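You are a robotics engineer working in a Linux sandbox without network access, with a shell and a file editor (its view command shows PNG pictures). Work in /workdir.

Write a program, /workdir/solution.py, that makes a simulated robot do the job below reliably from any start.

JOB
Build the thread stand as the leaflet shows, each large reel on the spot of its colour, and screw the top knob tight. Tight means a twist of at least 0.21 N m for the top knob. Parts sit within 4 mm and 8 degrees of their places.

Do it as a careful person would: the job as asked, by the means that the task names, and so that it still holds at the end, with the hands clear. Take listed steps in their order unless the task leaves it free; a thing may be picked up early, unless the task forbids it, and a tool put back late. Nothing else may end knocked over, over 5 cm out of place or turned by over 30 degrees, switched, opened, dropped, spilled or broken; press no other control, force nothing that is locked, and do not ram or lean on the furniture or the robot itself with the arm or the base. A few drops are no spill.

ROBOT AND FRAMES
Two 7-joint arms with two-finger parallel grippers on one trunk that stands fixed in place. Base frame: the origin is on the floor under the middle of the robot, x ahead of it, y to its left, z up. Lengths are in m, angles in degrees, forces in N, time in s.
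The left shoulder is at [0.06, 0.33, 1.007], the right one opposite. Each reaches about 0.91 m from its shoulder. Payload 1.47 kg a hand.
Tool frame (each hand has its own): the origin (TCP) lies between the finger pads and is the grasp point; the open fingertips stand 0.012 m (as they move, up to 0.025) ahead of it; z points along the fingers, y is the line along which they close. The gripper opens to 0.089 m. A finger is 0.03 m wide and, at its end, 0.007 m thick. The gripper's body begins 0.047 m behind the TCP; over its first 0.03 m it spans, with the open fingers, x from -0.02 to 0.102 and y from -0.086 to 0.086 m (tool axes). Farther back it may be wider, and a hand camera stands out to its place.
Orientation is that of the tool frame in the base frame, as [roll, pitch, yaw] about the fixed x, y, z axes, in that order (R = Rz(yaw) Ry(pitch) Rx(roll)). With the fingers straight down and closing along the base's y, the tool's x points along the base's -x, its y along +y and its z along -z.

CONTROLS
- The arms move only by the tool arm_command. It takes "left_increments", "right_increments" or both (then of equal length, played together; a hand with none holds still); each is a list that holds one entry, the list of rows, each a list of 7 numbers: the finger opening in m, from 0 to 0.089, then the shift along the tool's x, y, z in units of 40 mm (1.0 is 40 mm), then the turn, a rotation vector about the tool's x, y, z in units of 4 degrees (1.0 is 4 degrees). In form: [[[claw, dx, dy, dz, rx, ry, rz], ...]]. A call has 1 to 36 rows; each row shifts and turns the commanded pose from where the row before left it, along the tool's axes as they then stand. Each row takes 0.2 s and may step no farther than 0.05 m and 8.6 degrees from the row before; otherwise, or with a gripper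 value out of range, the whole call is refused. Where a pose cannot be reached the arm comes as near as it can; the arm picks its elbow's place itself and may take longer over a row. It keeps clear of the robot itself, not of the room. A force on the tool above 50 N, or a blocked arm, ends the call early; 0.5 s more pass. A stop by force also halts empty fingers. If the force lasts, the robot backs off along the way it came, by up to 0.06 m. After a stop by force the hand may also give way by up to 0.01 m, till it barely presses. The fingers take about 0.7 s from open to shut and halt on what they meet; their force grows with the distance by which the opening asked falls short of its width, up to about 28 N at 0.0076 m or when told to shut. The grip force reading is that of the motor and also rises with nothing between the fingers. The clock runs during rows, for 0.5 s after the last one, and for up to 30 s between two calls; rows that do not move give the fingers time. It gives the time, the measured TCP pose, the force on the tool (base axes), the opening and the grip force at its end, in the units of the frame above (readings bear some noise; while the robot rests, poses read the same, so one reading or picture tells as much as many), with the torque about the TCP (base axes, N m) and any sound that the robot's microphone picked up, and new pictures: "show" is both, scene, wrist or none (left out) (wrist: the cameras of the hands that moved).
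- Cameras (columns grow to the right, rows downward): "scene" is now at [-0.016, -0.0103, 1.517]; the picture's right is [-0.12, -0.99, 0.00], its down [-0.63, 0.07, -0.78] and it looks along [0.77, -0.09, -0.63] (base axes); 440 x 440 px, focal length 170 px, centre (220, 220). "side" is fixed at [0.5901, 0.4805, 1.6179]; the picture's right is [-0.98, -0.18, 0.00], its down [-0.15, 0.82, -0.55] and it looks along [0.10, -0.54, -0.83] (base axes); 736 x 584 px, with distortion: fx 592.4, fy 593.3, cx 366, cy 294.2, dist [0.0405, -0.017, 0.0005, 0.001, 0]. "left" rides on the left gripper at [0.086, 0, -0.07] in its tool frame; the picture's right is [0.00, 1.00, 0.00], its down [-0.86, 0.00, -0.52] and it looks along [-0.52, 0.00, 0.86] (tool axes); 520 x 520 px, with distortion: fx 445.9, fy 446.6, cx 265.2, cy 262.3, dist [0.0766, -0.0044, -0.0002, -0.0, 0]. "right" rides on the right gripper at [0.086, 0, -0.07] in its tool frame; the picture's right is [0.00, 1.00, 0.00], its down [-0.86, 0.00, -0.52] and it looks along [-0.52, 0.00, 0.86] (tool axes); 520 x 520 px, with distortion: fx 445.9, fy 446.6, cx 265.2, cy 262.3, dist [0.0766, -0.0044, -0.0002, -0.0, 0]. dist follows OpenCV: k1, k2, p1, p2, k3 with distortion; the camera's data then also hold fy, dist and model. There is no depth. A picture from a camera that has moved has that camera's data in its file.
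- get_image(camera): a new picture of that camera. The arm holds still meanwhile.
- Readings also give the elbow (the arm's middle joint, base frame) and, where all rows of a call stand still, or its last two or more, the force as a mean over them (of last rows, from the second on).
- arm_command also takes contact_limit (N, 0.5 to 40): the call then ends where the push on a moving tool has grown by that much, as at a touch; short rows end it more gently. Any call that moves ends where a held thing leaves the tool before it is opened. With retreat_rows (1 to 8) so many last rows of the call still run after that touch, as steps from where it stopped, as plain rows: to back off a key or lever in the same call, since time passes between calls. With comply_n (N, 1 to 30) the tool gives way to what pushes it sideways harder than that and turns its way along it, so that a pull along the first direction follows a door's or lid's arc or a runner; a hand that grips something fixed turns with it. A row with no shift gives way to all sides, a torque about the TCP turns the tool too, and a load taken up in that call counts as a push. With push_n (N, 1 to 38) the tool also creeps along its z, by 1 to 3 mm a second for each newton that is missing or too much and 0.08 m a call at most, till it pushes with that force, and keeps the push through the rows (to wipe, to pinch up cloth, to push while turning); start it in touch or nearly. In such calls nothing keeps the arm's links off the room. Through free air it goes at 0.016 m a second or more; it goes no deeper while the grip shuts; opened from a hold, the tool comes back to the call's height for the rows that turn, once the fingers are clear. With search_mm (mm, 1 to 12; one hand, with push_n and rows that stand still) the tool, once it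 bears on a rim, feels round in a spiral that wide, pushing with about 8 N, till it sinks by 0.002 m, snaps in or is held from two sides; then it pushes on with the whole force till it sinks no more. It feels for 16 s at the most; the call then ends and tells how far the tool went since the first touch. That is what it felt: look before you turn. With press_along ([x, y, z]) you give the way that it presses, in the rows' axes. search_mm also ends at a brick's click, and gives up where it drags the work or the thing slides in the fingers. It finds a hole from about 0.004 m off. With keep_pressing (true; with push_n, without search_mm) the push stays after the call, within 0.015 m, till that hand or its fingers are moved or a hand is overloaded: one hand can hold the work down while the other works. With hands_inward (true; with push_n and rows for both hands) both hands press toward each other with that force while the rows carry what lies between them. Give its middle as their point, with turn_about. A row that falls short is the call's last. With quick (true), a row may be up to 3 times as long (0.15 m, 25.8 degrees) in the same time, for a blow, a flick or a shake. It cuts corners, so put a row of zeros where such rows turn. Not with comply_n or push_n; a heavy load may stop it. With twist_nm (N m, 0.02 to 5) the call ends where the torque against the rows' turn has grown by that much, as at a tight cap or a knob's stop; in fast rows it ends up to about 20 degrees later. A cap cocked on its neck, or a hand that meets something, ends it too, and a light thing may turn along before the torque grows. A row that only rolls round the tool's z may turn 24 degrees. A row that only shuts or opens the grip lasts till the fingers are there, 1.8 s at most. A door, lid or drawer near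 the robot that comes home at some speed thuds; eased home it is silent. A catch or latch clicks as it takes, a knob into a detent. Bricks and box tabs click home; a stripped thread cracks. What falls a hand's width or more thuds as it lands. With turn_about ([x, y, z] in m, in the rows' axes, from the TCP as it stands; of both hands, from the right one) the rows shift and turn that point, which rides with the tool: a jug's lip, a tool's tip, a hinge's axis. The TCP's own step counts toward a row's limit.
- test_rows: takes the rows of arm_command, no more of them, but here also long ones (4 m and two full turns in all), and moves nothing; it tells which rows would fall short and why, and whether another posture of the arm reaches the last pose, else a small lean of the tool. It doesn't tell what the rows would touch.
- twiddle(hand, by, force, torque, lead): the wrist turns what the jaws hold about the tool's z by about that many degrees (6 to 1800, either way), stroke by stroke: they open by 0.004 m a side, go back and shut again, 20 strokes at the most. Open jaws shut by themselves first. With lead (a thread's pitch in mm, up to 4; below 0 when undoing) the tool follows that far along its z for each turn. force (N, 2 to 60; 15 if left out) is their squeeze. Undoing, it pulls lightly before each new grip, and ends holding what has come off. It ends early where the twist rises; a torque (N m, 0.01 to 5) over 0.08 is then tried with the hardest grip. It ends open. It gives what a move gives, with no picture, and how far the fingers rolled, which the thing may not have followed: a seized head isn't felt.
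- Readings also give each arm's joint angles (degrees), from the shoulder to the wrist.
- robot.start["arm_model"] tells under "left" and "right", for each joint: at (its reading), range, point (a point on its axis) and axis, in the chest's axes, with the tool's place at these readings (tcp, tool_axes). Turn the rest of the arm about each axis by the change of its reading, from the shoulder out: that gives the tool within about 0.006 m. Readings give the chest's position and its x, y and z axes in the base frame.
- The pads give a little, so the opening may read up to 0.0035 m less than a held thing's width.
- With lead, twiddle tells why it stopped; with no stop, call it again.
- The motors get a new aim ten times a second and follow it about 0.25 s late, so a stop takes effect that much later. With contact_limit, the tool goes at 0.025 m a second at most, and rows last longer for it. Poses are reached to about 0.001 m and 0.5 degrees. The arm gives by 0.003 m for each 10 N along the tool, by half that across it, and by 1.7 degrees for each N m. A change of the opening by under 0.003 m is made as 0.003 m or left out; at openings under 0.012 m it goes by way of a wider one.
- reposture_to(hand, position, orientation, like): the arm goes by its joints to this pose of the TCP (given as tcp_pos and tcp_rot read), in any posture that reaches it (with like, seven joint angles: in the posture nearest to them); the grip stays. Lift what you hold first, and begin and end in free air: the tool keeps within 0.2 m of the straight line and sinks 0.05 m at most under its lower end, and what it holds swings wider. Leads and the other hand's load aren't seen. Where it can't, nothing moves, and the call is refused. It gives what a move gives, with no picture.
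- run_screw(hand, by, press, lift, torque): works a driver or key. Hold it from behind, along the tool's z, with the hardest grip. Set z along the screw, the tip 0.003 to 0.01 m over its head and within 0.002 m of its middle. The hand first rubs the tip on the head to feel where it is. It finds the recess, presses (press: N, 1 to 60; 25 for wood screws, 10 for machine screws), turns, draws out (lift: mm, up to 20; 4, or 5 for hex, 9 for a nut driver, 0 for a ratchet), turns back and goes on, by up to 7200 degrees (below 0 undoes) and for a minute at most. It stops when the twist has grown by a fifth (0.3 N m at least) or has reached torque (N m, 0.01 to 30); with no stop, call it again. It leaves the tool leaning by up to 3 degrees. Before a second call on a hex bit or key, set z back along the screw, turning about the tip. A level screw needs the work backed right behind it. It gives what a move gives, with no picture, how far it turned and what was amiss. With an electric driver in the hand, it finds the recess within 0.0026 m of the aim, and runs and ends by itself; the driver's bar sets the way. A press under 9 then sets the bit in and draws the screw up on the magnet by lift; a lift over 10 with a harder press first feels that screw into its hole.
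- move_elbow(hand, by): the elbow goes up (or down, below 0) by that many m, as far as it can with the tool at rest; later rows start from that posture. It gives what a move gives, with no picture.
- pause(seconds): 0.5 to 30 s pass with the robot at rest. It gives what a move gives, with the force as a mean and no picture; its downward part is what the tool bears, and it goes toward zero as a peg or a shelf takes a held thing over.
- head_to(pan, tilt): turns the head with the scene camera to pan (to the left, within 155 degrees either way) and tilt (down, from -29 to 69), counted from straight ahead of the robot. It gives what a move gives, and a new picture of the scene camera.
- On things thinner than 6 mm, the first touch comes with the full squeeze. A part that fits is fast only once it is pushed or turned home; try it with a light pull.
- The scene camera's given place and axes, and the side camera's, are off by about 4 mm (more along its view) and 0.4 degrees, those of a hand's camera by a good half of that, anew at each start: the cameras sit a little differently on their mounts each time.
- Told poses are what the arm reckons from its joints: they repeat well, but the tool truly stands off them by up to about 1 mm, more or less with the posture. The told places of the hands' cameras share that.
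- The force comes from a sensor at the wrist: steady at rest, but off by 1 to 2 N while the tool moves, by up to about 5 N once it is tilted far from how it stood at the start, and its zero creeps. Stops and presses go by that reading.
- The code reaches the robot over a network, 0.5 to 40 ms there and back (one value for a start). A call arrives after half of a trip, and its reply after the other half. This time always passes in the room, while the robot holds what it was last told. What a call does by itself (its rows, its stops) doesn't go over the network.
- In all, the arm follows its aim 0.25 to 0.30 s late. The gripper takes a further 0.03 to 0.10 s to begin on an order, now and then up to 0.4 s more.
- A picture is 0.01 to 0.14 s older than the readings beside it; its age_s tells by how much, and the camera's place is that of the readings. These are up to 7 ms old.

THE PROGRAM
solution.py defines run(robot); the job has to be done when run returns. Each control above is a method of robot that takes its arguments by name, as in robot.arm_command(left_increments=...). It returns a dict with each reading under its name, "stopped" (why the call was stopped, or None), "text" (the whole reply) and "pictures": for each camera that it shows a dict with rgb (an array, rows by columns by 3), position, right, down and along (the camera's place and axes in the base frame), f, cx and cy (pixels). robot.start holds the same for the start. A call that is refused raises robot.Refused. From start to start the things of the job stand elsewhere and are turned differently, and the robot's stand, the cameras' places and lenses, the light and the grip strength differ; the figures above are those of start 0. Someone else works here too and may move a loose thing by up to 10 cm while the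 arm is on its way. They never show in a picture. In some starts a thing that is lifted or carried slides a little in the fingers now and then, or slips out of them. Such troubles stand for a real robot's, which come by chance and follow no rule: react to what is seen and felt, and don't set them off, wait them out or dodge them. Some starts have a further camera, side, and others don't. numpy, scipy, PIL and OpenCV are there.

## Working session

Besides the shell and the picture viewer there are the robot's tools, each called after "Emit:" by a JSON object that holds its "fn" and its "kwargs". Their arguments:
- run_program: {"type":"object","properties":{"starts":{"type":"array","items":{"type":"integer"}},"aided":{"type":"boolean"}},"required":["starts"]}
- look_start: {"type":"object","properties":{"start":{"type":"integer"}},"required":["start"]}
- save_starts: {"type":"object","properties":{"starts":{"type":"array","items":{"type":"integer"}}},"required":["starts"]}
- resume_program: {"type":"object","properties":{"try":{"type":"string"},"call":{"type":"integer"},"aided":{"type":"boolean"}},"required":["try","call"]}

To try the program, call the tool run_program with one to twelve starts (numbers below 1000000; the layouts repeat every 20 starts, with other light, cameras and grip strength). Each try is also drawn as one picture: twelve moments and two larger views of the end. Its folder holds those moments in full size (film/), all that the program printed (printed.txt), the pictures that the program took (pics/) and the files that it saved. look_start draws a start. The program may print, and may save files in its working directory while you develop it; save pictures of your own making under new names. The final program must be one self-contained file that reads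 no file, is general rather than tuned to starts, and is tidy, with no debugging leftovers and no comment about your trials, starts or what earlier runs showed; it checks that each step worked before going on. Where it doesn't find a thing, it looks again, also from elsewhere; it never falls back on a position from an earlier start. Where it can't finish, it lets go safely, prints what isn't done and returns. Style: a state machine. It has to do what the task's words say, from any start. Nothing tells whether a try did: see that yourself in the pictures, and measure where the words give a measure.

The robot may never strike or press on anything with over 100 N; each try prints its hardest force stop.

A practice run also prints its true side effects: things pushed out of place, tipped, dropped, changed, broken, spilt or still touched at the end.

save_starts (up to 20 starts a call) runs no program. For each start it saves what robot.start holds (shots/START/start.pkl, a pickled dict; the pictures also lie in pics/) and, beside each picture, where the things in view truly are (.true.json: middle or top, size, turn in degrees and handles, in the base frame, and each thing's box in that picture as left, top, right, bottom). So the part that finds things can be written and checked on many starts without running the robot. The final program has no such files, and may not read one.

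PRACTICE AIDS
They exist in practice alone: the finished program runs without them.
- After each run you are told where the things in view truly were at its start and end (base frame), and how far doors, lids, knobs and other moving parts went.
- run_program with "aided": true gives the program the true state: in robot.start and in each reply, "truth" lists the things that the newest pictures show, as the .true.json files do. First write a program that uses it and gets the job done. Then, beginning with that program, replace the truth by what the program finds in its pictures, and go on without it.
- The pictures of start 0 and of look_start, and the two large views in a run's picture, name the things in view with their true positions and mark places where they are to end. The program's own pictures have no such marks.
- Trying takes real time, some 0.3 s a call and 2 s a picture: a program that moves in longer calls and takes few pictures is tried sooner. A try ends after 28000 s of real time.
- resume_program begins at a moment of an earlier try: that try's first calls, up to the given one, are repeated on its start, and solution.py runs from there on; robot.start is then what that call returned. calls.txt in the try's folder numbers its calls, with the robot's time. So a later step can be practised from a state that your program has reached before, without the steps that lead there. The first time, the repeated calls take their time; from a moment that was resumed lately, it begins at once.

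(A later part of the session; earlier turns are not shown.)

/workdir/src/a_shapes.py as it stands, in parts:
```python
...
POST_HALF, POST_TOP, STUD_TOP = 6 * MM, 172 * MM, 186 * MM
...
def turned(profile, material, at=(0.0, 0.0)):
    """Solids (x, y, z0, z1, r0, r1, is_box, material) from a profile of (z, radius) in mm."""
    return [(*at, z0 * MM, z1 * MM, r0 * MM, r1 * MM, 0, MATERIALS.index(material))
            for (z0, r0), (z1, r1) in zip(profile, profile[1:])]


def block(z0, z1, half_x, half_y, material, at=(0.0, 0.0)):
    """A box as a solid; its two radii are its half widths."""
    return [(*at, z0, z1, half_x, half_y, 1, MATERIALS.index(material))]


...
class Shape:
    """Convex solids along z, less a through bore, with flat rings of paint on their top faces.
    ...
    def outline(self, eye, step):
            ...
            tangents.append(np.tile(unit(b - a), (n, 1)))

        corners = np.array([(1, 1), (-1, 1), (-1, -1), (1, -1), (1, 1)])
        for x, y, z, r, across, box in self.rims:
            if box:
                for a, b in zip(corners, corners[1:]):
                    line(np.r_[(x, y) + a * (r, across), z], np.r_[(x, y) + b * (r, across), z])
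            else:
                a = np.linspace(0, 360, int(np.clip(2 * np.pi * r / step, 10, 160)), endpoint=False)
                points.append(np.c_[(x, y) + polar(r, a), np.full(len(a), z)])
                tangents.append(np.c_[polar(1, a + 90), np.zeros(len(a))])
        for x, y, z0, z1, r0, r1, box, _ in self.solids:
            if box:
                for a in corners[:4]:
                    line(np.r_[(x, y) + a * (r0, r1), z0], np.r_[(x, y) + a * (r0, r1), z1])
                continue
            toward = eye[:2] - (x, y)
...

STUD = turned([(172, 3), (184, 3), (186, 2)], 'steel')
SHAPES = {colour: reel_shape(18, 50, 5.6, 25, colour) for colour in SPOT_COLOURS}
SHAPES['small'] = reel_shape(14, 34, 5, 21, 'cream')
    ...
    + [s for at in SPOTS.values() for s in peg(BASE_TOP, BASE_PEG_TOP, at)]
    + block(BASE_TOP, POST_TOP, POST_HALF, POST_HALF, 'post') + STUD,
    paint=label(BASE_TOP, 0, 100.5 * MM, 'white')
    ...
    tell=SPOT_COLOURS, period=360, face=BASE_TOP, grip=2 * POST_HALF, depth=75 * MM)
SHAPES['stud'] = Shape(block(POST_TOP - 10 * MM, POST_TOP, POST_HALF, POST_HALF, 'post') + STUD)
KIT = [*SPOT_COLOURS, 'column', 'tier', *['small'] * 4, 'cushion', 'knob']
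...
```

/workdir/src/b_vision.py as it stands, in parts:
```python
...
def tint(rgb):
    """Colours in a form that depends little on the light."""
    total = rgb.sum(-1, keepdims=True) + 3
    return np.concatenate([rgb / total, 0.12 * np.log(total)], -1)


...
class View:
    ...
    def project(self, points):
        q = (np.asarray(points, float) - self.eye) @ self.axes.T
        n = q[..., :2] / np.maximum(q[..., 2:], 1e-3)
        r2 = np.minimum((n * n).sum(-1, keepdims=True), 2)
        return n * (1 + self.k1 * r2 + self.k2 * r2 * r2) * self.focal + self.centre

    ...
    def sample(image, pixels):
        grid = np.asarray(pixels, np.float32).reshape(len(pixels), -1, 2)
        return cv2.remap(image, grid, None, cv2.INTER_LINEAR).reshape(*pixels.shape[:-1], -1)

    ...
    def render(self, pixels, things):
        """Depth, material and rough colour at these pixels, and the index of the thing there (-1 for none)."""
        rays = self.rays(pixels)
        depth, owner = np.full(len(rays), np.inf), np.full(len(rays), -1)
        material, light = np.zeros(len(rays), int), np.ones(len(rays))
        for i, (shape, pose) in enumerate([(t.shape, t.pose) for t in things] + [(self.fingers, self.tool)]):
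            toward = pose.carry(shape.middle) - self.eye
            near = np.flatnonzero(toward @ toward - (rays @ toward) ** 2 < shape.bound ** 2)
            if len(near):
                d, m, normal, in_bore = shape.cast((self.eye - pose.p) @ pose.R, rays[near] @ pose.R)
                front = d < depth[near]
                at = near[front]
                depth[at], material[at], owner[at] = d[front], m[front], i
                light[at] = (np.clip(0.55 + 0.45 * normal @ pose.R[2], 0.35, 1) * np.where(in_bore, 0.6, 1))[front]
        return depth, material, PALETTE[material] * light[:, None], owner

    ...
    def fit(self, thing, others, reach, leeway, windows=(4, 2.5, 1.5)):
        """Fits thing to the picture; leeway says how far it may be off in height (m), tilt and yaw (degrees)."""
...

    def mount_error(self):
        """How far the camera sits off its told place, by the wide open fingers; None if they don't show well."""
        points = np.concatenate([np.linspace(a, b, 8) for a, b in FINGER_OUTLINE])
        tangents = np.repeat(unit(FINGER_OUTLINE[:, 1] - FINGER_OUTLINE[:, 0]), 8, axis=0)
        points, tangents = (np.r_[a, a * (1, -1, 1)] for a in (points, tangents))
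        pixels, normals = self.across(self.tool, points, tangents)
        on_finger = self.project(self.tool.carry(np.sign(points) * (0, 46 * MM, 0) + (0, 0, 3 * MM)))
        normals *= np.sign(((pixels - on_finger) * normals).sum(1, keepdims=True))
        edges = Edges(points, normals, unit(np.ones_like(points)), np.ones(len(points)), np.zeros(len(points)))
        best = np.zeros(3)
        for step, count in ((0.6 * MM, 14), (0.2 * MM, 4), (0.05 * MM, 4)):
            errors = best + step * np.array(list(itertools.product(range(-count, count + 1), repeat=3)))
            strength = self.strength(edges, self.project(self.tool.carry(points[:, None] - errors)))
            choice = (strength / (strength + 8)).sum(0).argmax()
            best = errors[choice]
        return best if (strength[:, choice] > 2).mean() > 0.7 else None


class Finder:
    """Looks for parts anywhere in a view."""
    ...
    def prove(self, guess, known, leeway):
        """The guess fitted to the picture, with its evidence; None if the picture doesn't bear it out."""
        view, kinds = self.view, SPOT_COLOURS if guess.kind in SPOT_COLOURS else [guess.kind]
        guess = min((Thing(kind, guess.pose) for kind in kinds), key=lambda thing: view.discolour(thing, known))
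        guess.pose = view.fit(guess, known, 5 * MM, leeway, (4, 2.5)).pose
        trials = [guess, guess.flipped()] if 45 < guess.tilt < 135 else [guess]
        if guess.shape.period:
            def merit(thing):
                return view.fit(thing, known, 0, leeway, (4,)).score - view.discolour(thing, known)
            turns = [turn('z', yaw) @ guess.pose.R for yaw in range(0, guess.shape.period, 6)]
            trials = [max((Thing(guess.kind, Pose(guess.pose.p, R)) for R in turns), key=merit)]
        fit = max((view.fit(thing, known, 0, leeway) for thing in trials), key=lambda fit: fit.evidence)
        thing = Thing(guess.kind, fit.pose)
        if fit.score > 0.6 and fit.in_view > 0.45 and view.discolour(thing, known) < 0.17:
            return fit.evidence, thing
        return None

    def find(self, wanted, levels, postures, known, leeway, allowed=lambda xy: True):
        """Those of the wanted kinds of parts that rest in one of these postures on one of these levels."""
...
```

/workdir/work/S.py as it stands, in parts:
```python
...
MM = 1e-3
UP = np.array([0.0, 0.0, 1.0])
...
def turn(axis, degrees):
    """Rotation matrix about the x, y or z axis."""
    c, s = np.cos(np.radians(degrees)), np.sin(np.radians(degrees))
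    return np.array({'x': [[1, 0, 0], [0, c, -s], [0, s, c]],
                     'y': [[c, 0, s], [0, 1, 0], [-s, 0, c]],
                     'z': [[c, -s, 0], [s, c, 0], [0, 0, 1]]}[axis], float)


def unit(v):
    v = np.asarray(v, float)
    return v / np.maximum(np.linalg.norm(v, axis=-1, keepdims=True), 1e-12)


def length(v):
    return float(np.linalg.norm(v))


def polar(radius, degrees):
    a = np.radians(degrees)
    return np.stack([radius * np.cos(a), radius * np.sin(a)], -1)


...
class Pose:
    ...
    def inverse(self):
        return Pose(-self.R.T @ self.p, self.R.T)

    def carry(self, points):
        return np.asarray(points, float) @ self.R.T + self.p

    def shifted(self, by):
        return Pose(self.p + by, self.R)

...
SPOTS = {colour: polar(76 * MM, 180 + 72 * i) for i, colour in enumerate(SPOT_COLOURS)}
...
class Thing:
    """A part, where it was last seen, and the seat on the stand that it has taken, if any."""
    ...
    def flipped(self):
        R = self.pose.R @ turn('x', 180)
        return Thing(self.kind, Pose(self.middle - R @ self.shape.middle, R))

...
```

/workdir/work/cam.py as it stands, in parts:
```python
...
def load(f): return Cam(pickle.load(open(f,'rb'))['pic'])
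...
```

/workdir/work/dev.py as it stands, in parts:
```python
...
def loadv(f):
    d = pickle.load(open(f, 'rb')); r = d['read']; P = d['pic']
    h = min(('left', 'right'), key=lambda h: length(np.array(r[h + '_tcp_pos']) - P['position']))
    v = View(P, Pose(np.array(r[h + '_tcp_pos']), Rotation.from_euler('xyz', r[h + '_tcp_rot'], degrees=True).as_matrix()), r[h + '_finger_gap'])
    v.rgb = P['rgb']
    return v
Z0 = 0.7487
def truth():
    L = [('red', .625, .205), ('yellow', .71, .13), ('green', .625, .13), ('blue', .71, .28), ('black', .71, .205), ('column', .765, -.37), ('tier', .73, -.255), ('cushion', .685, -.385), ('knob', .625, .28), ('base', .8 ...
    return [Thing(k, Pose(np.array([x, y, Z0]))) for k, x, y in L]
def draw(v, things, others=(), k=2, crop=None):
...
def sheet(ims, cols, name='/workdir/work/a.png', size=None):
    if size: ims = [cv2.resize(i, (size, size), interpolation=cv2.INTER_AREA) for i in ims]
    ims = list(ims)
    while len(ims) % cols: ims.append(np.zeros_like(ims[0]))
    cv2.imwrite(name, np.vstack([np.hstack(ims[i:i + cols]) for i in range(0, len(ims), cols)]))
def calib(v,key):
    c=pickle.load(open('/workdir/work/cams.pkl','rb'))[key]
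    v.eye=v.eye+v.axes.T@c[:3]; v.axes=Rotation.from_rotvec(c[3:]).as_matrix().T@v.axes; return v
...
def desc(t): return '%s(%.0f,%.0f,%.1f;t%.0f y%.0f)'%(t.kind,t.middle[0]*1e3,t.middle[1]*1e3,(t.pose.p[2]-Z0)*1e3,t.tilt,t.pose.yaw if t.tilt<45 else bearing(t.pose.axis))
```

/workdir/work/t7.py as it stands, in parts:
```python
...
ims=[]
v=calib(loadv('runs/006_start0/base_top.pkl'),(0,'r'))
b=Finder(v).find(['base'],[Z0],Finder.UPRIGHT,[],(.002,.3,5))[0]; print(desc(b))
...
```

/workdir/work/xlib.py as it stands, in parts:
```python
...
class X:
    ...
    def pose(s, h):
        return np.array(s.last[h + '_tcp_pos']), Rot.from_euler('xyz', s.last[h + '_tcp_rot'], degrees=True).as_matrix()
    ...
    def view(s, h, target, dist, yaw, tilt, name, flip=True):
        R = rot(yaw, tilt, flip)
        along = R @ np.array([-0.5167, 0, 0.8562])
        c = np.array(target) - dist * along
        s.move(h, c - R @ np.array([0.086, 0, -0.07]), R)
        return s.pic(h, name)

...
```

View /workdir/work/a.png

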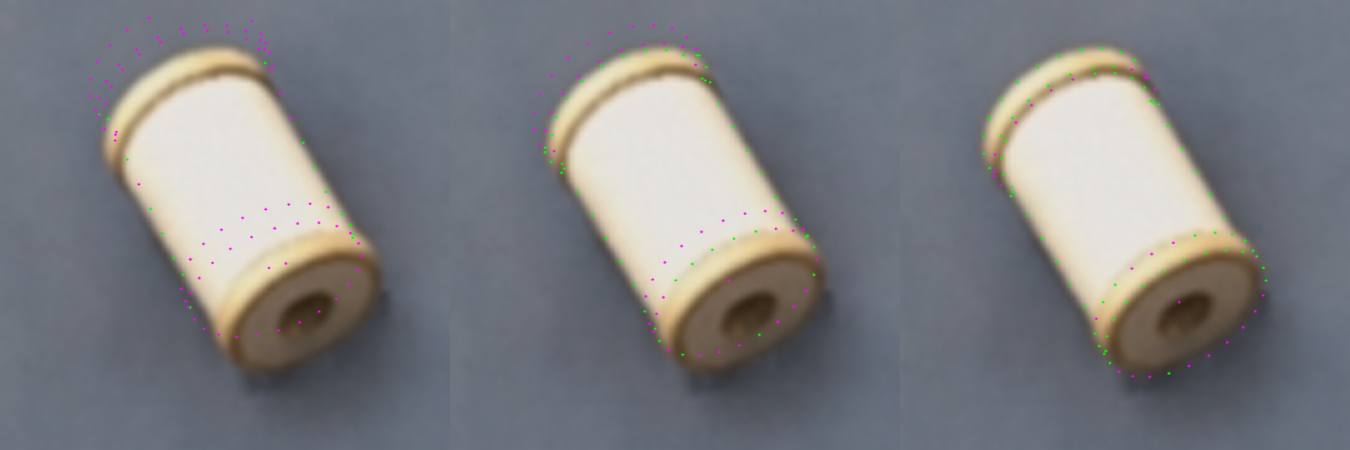

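```bash
cd /workdir; python3 - <<'E'
s=open('src/b_vision.py').read()
s=s.replace("        guess.pose = view.fit(guess, known, 5 * MM, leeway, (4, 2.5)).pose\n","        for reach in (10 * MM, 4 * MM):\n            guess.pose = view.fit(guess, known, reach, leeway, (3,)).pose\n")
s=s.replace("np.clip(0.55 + 0.45 * normal @ pose.R[2], 0.35, 1)","np.clip(0.48 + 0.56 * normal @ pose.R[2], 0.3, 1)")
s=s.replace('''    def mount_error(self):''','''    def is_flipped(self, thing, others):
        """Whether the part is the other way up than thing; a reel tells that by the label on its top."""
        shape, toward = thing.shape, self.eye - thing.middle
        if not shape.paint:
            turned_over, as_is = (self.fit(t, others, 3 * MM, (2 * MM, 2, 5)) for t in (thing.flipped(), thing))
            return turned_over.evidence > 1.2 * as_is.evidence + 10
        top_shows = toward @ thing.pose.axis > 0
        end = UP * shape.top * top_shows
        if abs(unit(self.eye - thing.pose.carry(end)) @ thing.pose.axis) < 0.25:
            return False
        ring = np.c_[polar(1, np.arange(0, 360, 10)), np.zeros(36)]
        pixels = [self.project(thing.pose.carry(end + r * ring)) for r in (0.6 * shape.radius, shape.radius - 1.4 * MM)]
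        inner, rim = (np.median(tint(self.sample(self.image, p))[:, :3], axis=0) for p in pixels)
        return (length(inner - rim) > 0.03) != top_shows

    def mount_error(self):''')
open('src/b_vision.py','w').write(s)
E
cat > work/t8.py <<'E'
from dev import *
ims=[]
v=calib(loadv('runs/006_start0/base_top.pkl'),(0,'r'))
base=Finder(v).find(['base'],[Z0],Finder.UPRIGHT,[],(.002,.3,5))[0]; known=[base]
seq=[('green',.024),('red',.024),('blue',.024),('black',.024),('column',.024),('tier',.099),('small1',0),('small3',0),('cushion',.137)]
dep=dict(column=22,tier=18,cushion=30,small=20)
for n,z in seq:
    k=n.rstrip('0123'); h='l' if k in('red','blue','black') else 'r'
    v=calib(loadv(f'runs/006_start0/{n}_held.pkl'),(0,h))
    t=min([t for t in truth() if t.kind==k],key=lambda t:length(t.middle-v.tool.p)); t.pose=t.pose.shifted(UP*.02)
    f=v.fit(t,[],.005,(.003,2,5)); G=v.tool.inverse()@f.pose
    print(n,'held',round(f.score,2),f.support,np.round(G.carry(UP*t.shape.height)*1e3,1),'tilt %.1f'%Thing(k,f.pose).tilt,'flip',v.is_flipped(Thing(k,f.pose),[]),end=' ')
    v=calib(loadv(f'runs/006_start0/{n}_hover.pkl'),(0,h)); t=Thing(k,v.tool@G)
    f=v.fit(t,known,.002,(.003,2,3)); print('| again',round(f.score,2),np.round((f.pose.p-t.pose.p)*1e3,1),end=' '); t.pose=f.pose
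    car=base if k not in('small','cushion') else [x for x in known if x.kind=='tier'][0]
    f=v.fit(car,[o for o in known if o is not car]+[t],.008,(.002,.2,4)); print('| carrier',round(f.score,2),f.support,round(f.in_view,2),desc(Thing(car.kind,f.pose)),end=' ')
    if f.score>.5 and f.support>60:
        D=f.pose@car.pose.inverse()
        for o in known: o.pose=Pose(np.r_[(D@o.pose).p[:2],o.pose.p[2]],turn('z',(D@o.pose).yaw))
    shown=[t,car]
    if k in('column','tier','cushion'):
        st=Thing('stud',base.pose); f=v.fit(st,[t],.004,(.001,.1,2)); print('\n     stud',round(f.score,2),f.support,round(f.in_view,2),np.round((f.pose.p-base.pose.p)*1e3,1),'off',np.round((f.pose.p-t.pose.p)[:2]*1e3,1),end=''); st.pose=f.pose
        ims.append(draw(v,[t,st],k=6,crop=(v.project(t.pose.carry(UP*t.shape.height)),45)))
    elif n in('green','blue','small1'): ims.append(draw(v,shown,known,k=2))
    print()
    if k!='small': known.append(Thing(k,base.pose@Pose(np.r_[SPOTS.get(k,(0,0)),z])))
sheet(ims,3,size=600)
E
python3 work/t8.py
```

```text
green held 0.87 143 [4.6 0.1 7.1] tilt 0.4 flip False | again 0.9 [0.3 0.2 0.2] | carrier 0.87 361 0.4 base(666,-42,0.8;t0 y-0) 
red held 0.91 156 [ 2.6 -0.2  7.3] tilt 0.3 flip False | again 0.85 [-0.  -0.2  0.3] | carrier 0.92 802 0.71 base(662,-44,0.7;t0 y-2) 
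blue held 0.91 301 [ 4.6 -0.1  3. ] tilt 0.6 flip False | again 0.87 [-0.1 -0.1 -0.3] | carrier 0.98 276 0.24 base(661,-44,-0.5;t0 y-2) 
black held 0.9 155 [ 2.8 -0.   6.7] tilt 0.3 flip False | again 0.89 [-0.1 -0.4 -0.2] | carrier 0.82 418 0.41 base(661,-45,0.4;t0 y-2) 
column held 0.95 92 [ 2.5 -0.1  8.6] tilt 0.4 flip False | again 0.9 [-0.2 -0.1 -0.3] | carrier 0.85 133 0.51 base(661,-44,0.7;t0 y-2) 
     stud 0.6 27 0.83 [ 0.6 -0.1 -0. ] off [-2.7 -3.5]
tier held 0.93 249 [-0.7 -0.3 12.4] tilt 0.3 flip False | again 0.94 [0.2 0.  0.3] | carrier 0.41 8 0.05 base(661,-44,0.4;t0 y-2) 
     stud 0.4 9 0.34 [-0.3 -0.   0. ] off [-5.3 -5.7]
small1 held 0.8 184 [ 0.8 -0.4  8.4] tilt 0.8 flip False | again 0.7 [ 0.   0.3 -0.2] | carrier 0.85 107 0.47 tier(661,-43,100.0;t0 y-4) 
small3 held 0.81 182 [ 1.1 -0.1  8.8] tilt 0.2 flip False | again 0.56 [-0.1 -0.5 -0.9] | carrier 0.71 224 0.8 tier(661,-43,99.6;t0 y-5) 
cushion held 0.85 301 [ 9.1 -0.1  2.3] tilt 0.4 flip False | again 0.92 [ 0.4  0.4 -0.1] | carrier 0.76 39 0.26 tier(660,-41,99.7;t0 y-4) 
     stud 0.62 28 0.62 [-1.   1.8  0.1] off [-5.6 -4.4]
```

View /workdir/work/a.png

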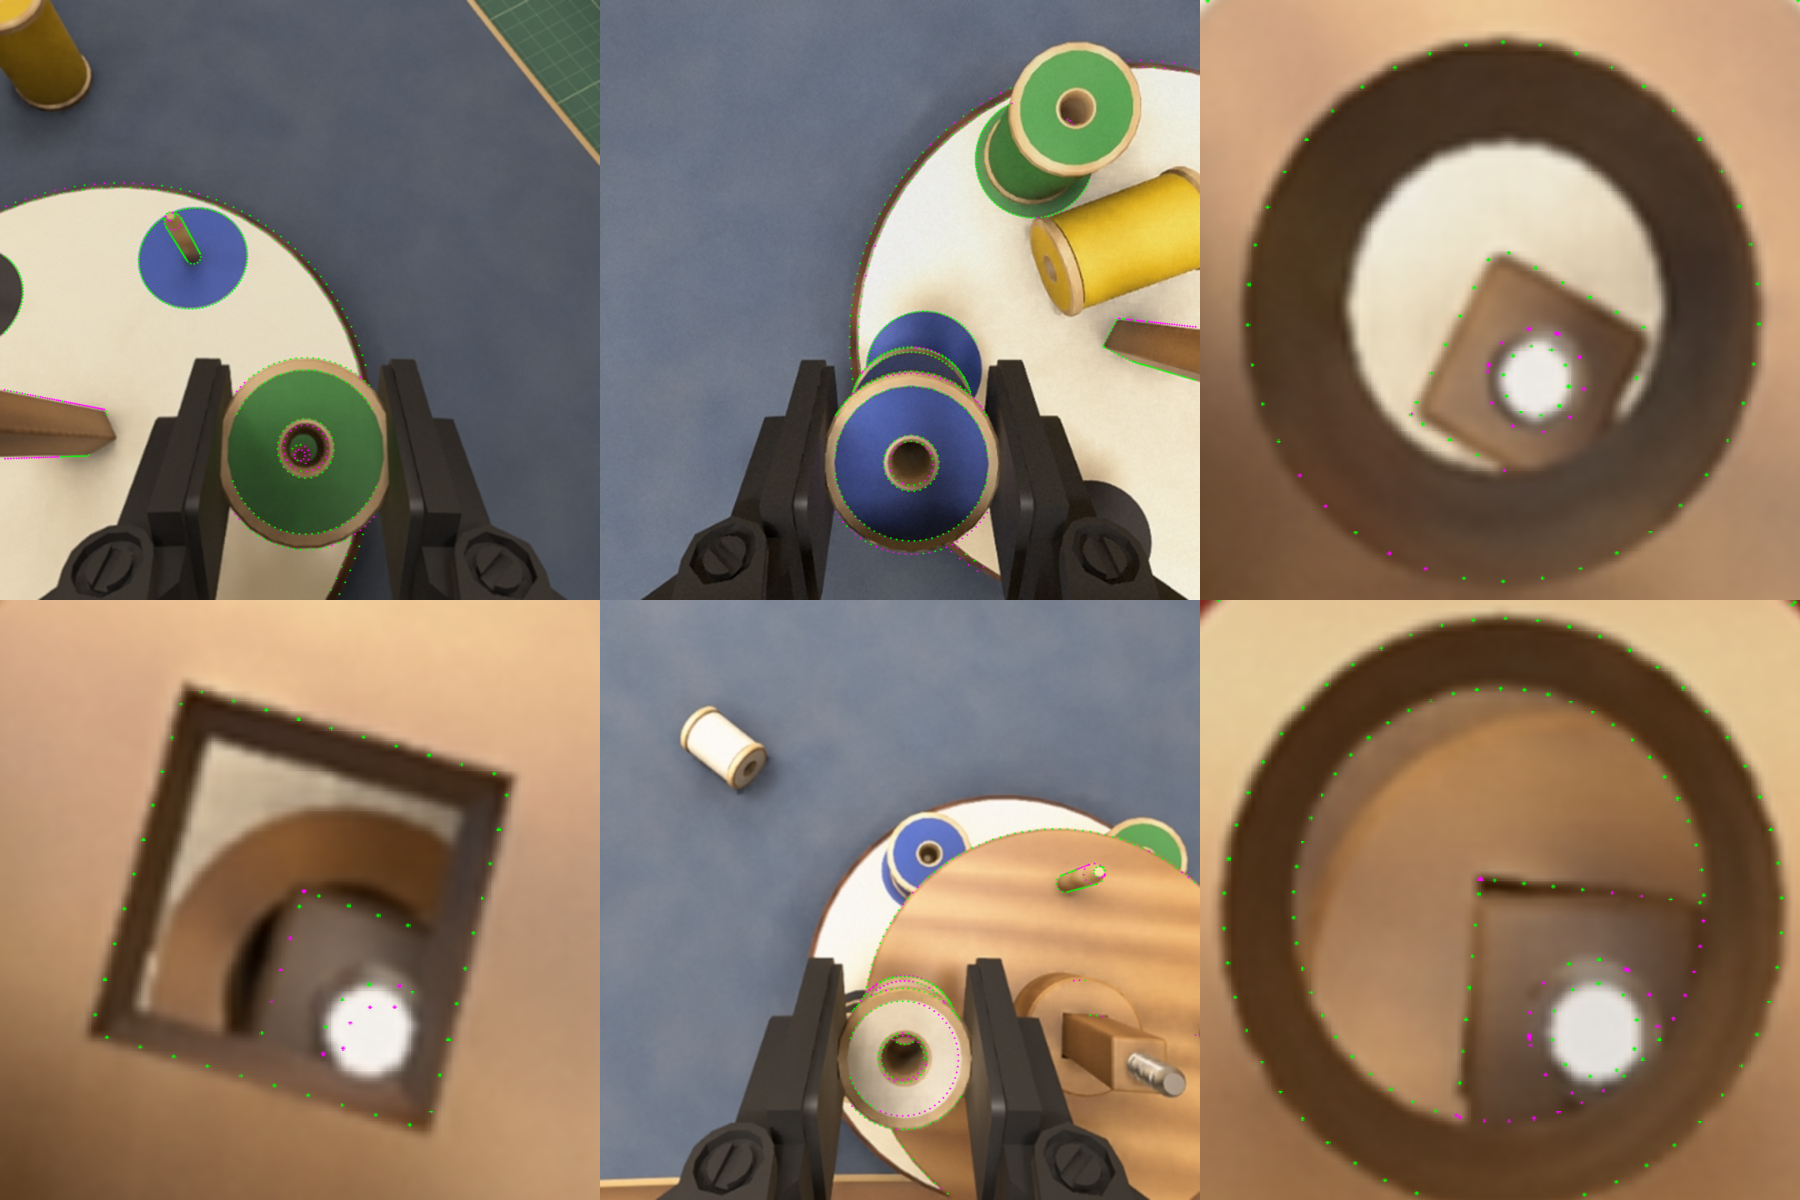

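```bash
cd /workdir; python3 - <<'E'
s=open('src/a_shapes.py').read()
s=s.replace("STUD = turned([(172, 3), (184, 3), (186, 2)], 'steel')\n","")
s=s.replace("'post') + STUD,","'post') + turned([(172, 3), (184, 3), (186, 2)], 'steel'),")
s=s.replace("SHAPES['stud'] = Shape(block(POST_TOP - 10 * MM, POST_TOP, POST_HALF, POST_HALF, 'post') + STUD)","SHAPES['stud'] = Shape(turned([(185.9, 2), (186, 2)], 'steel'))")
s=s.replace("int(np.clip(2 * np.pi * r / step, 10, 160))","int(np.clip(2 * np.pi * r / step, 12, 160))")
open('src/a_shapes.py','w').write(s)
s=open('work/t8.py').read()
s=s.replace("    elif n in('green','blue','small1'): ims.append(draw(v,shown,known,k=2))","""    elif n in('blue','black','small1','small3'):
        r=Finder(v).find(['yellow','small'],[Z0,Z0+.024],Finder.UPRIGHT+Finder.LYING,known+[t],(.002,2,10)); print('\\n   found',[(desc(x),v.is_flipped(x,known+[t])) for x in r],end='')""").replace("sheet(ims,3,size=600)","sheet(ims,3,size=330)")
open('work/t8.py','w').write(s)
E
python3 work/t8.py | grep -v held
```

```text
   found [('yellow(684,-72,41.4;t91 y45)', np.False_)]
   found [('yellow(684,-72,40.8;t90 y45)', False)]
     stud 1.0 26 1.0 [ 0.7 -0.1  0.1] off [-2.6 -3.5]
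     stud 1.0 14 0.54 [0.3 0.9 0. ] off [-4.7 -4.7]
   found []
   found []
     stud 1.0 26 1.0 [-1.2  1.7  0.1] off [-5.8 -4.5]
```

View /workdir/work/a.png

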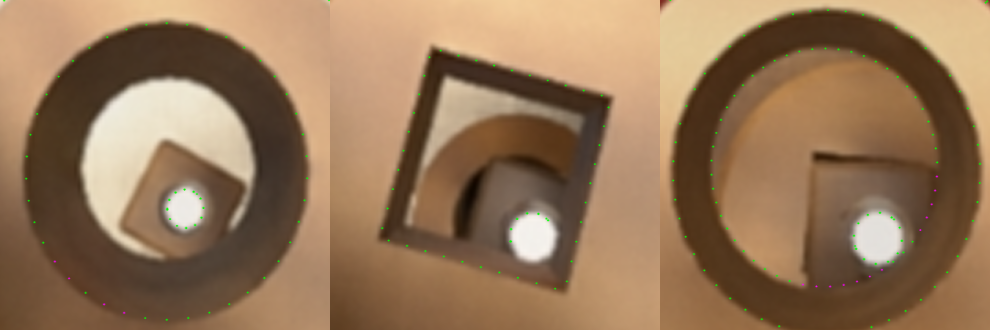

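```bash
cd /workdir; python3 - <<'E'
import pickle
d=pickle.load(open('shots/3/start.pkl','rb')); print([k for k in d]); print(d['chest position'],d['chest axes'])
print({tuple(pickle.load(open(f'shots/{s}/start.pkl','rb'))['chest position']) for s in range(20)})
E
grep -h -i -o "test_rows.\{0,500\}" runs/00*/printed.txt | head -3; grep -h -i "fall short" runs/00*/printed.txt | head -3 | cut -c1-600; grep -h -i -o "commanded pose.\{0,160\}" runs/00*/printed.txt | sort | uniq -c | head; grep -h "sank\|left the tool" runs/006_start0/printed.txt | cut -c1-700 | head -4
```

```text
['stopped', 'text', 't', 'left_tcp_pos', 'left_tcp_rot', 'left_ft_force', 'left_ft_torque', 'left_finger_gap', 'left_grip_force', 'left_joint angles', 'left_elbow', 'right_tcp_pos', 'right_tcp_rot', 'right_ft_force', 'right_ft_torque', 'right_finger_gap', 'right_grip_force', 'right_joint angles', 'right_elbow', 'chest position', 'chest axes', 'head pan, tilt', 'pictures', 'arm_model']
[-0.0, -0.0001, 1.007] [[1.0, 0.0, 0.0], [0.0, 1.0, 0.0], [0.0, 0.0, 1.0]]
{(-0.0001, 0.0001, 1.0071), (-0.0001, 0.0001, 1.007), (0.0, 0.0, 1.0072), (-0.0001, -0.0, 1.0071), (0.0001, -0.0001, 1.0069), (-0.0001, -0.0001, 1.0072), (0.0, -0.0, 1.0071), (0.0, 0.0, 1.007), (-0.0, -0.0001, 1.0071), (0.0001, 0.0001, 1.007), (-0.0, -0.0001, 1.007), (-0.0001, 0.0001, 1.0068), (-0.0002, 0.0001, 1.0072), (-0.0001, -0.0001, 1.007), (-0.0, 0.0, 1.0069), (-0.0002, 0.0002, 1.007), (-0.0, -0.0001, 1.0069), (0.0001, 0.0, 1.0071), (0.0001, -0.0, 1.007)}
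dict_keys(['stopped', 'text', 'right hand would fall short', 'pictures']) right hand would fall short: row 1 (row 1: the arm is stretched; short by 0.069 m and 0.0 degrees; no clear posture reaches the last pose from here) 0.9161121845245361
      1 commanded pose is now the measured one ['heard: thud', 'stopped in row 7 (right hand): the held thing left the tool; the commanded pose is now the measured one']
      1 commanded pose is now the measured one ['heard: thud', 'stopped in row 9 (left hand): the held thing left the tool; the commanded pose is now the measured one']
      1 commanded pose is now the measured one ['the left tool went since the first touch: [-0.0006, -0.0057, -0.0372]', 'stopped in row 3 (left hand): it sank and bears again, or is
      1 commanded pose is now the measured one ['the left tool went since the first touch: [-0.0034, -0.0064, -0.0378]', 'stopped in row 3 (left hand): it sank and bears again, or is
      1 commanded pose is now the measured one ['the left tool went since the first touch: [0.0064, 0.0001, -0.006]', 'stopped in row 3 (left hand): it sank and bears again, or is he
      1 commanded pose is now the measured one ['the right tool went since the first touch: [-0.0014, -0.0053, -0.0299]', 'stopped in row 3 (right hand): it sank and bears again, or 
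      1 commanded pose is now the measured one ['the right tool went since the first touch: [-0.0015, -0.0015, -0.0142]', 'stopped in row 3 (right hand): it sank and bears again, or 
      1 commanded pose is now the measured one ['the right tool went since the first touch: [-0.005, -0.0047, -0.0345]', 'stopped in row 3 (right hand): it sank and bears again, or i
      1 commanded pose is now the measured one ['the right tool went since the first touch: [0.0112, 0.0116, -0.0241]', 'stopped in row 3 (right hand): it sank and bears again, or is
      7 commanded pose is now the measured one']
  l 107.0 [ 0.6338 -0.1131  1.0011] err [0.2 1.1 1.1] 0.23 F [0.4, -0.1, 0.7] gap 0.0 22.4 q [ 55  30 -15  87 -44  36  75] stopped in row 9 (left hand): the held thing left the tool; the commanded pose is now the measured one ['heard: thud', 'stopped in row 9 (left hand): the held thing left the tool; the commanded pose is now the measured one']
  l 116.2 [ 0.6421 -0.1151  0.8259] err [ 7.1 -0.9 -7. ] 0.57 F [1.3, -0.1, 1.2] gap 0.0 22.0 q [ 58  48 -23  88 -54  20  96] stopped in row 3 (left hand): it sank and bears again, or is held from two sides; the commanded pose is now the measured one ['the left tool went since the first touch: [0.0064, 0.0001, -0.006]', 'stopped in row 3 (left hand): it sank and bears again, or is held from two sides; the commanded pose is now the measured one']
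  l 148.4 [0.722  0.0039 0.8233] err [ -3.   -6.5 -37.8] 1.01 F [0.1, -0.8, 1.3] gap 0.036 28.0 q [ 10  50  17  79  17  31 -59] stopped in row 3 (left hand): it sank and bears again, or is held from two sides; the commanded pose is now the measured one ['the left tool went since the first touch: [-0.0034, -0.0064, -0.0378]', 'stopped in row 3 (left hand): it sank and bears again, or is held from two sides; the commanded pose is now the measured one']
  l 180.9 [0.6361 0.0331 0.8261] err [ -0.8  -5.2 -37.2] 1.84 F [-0.1, 0.3, 1.6] gap 0.0332 27.9 q [ -4  39  38 120  24 -18 -49] stopped in row 3 (left hand): it sank and bears again, or is held from two sides; the commanded pose is now the measured one ['the left tool went since the first touch: [-0.0006, -0.0057, -0.0372]', 'stopped in row 3 (left hand): it sank and bears again, or is held from two sides; the commanded pose is now the measured one']
```

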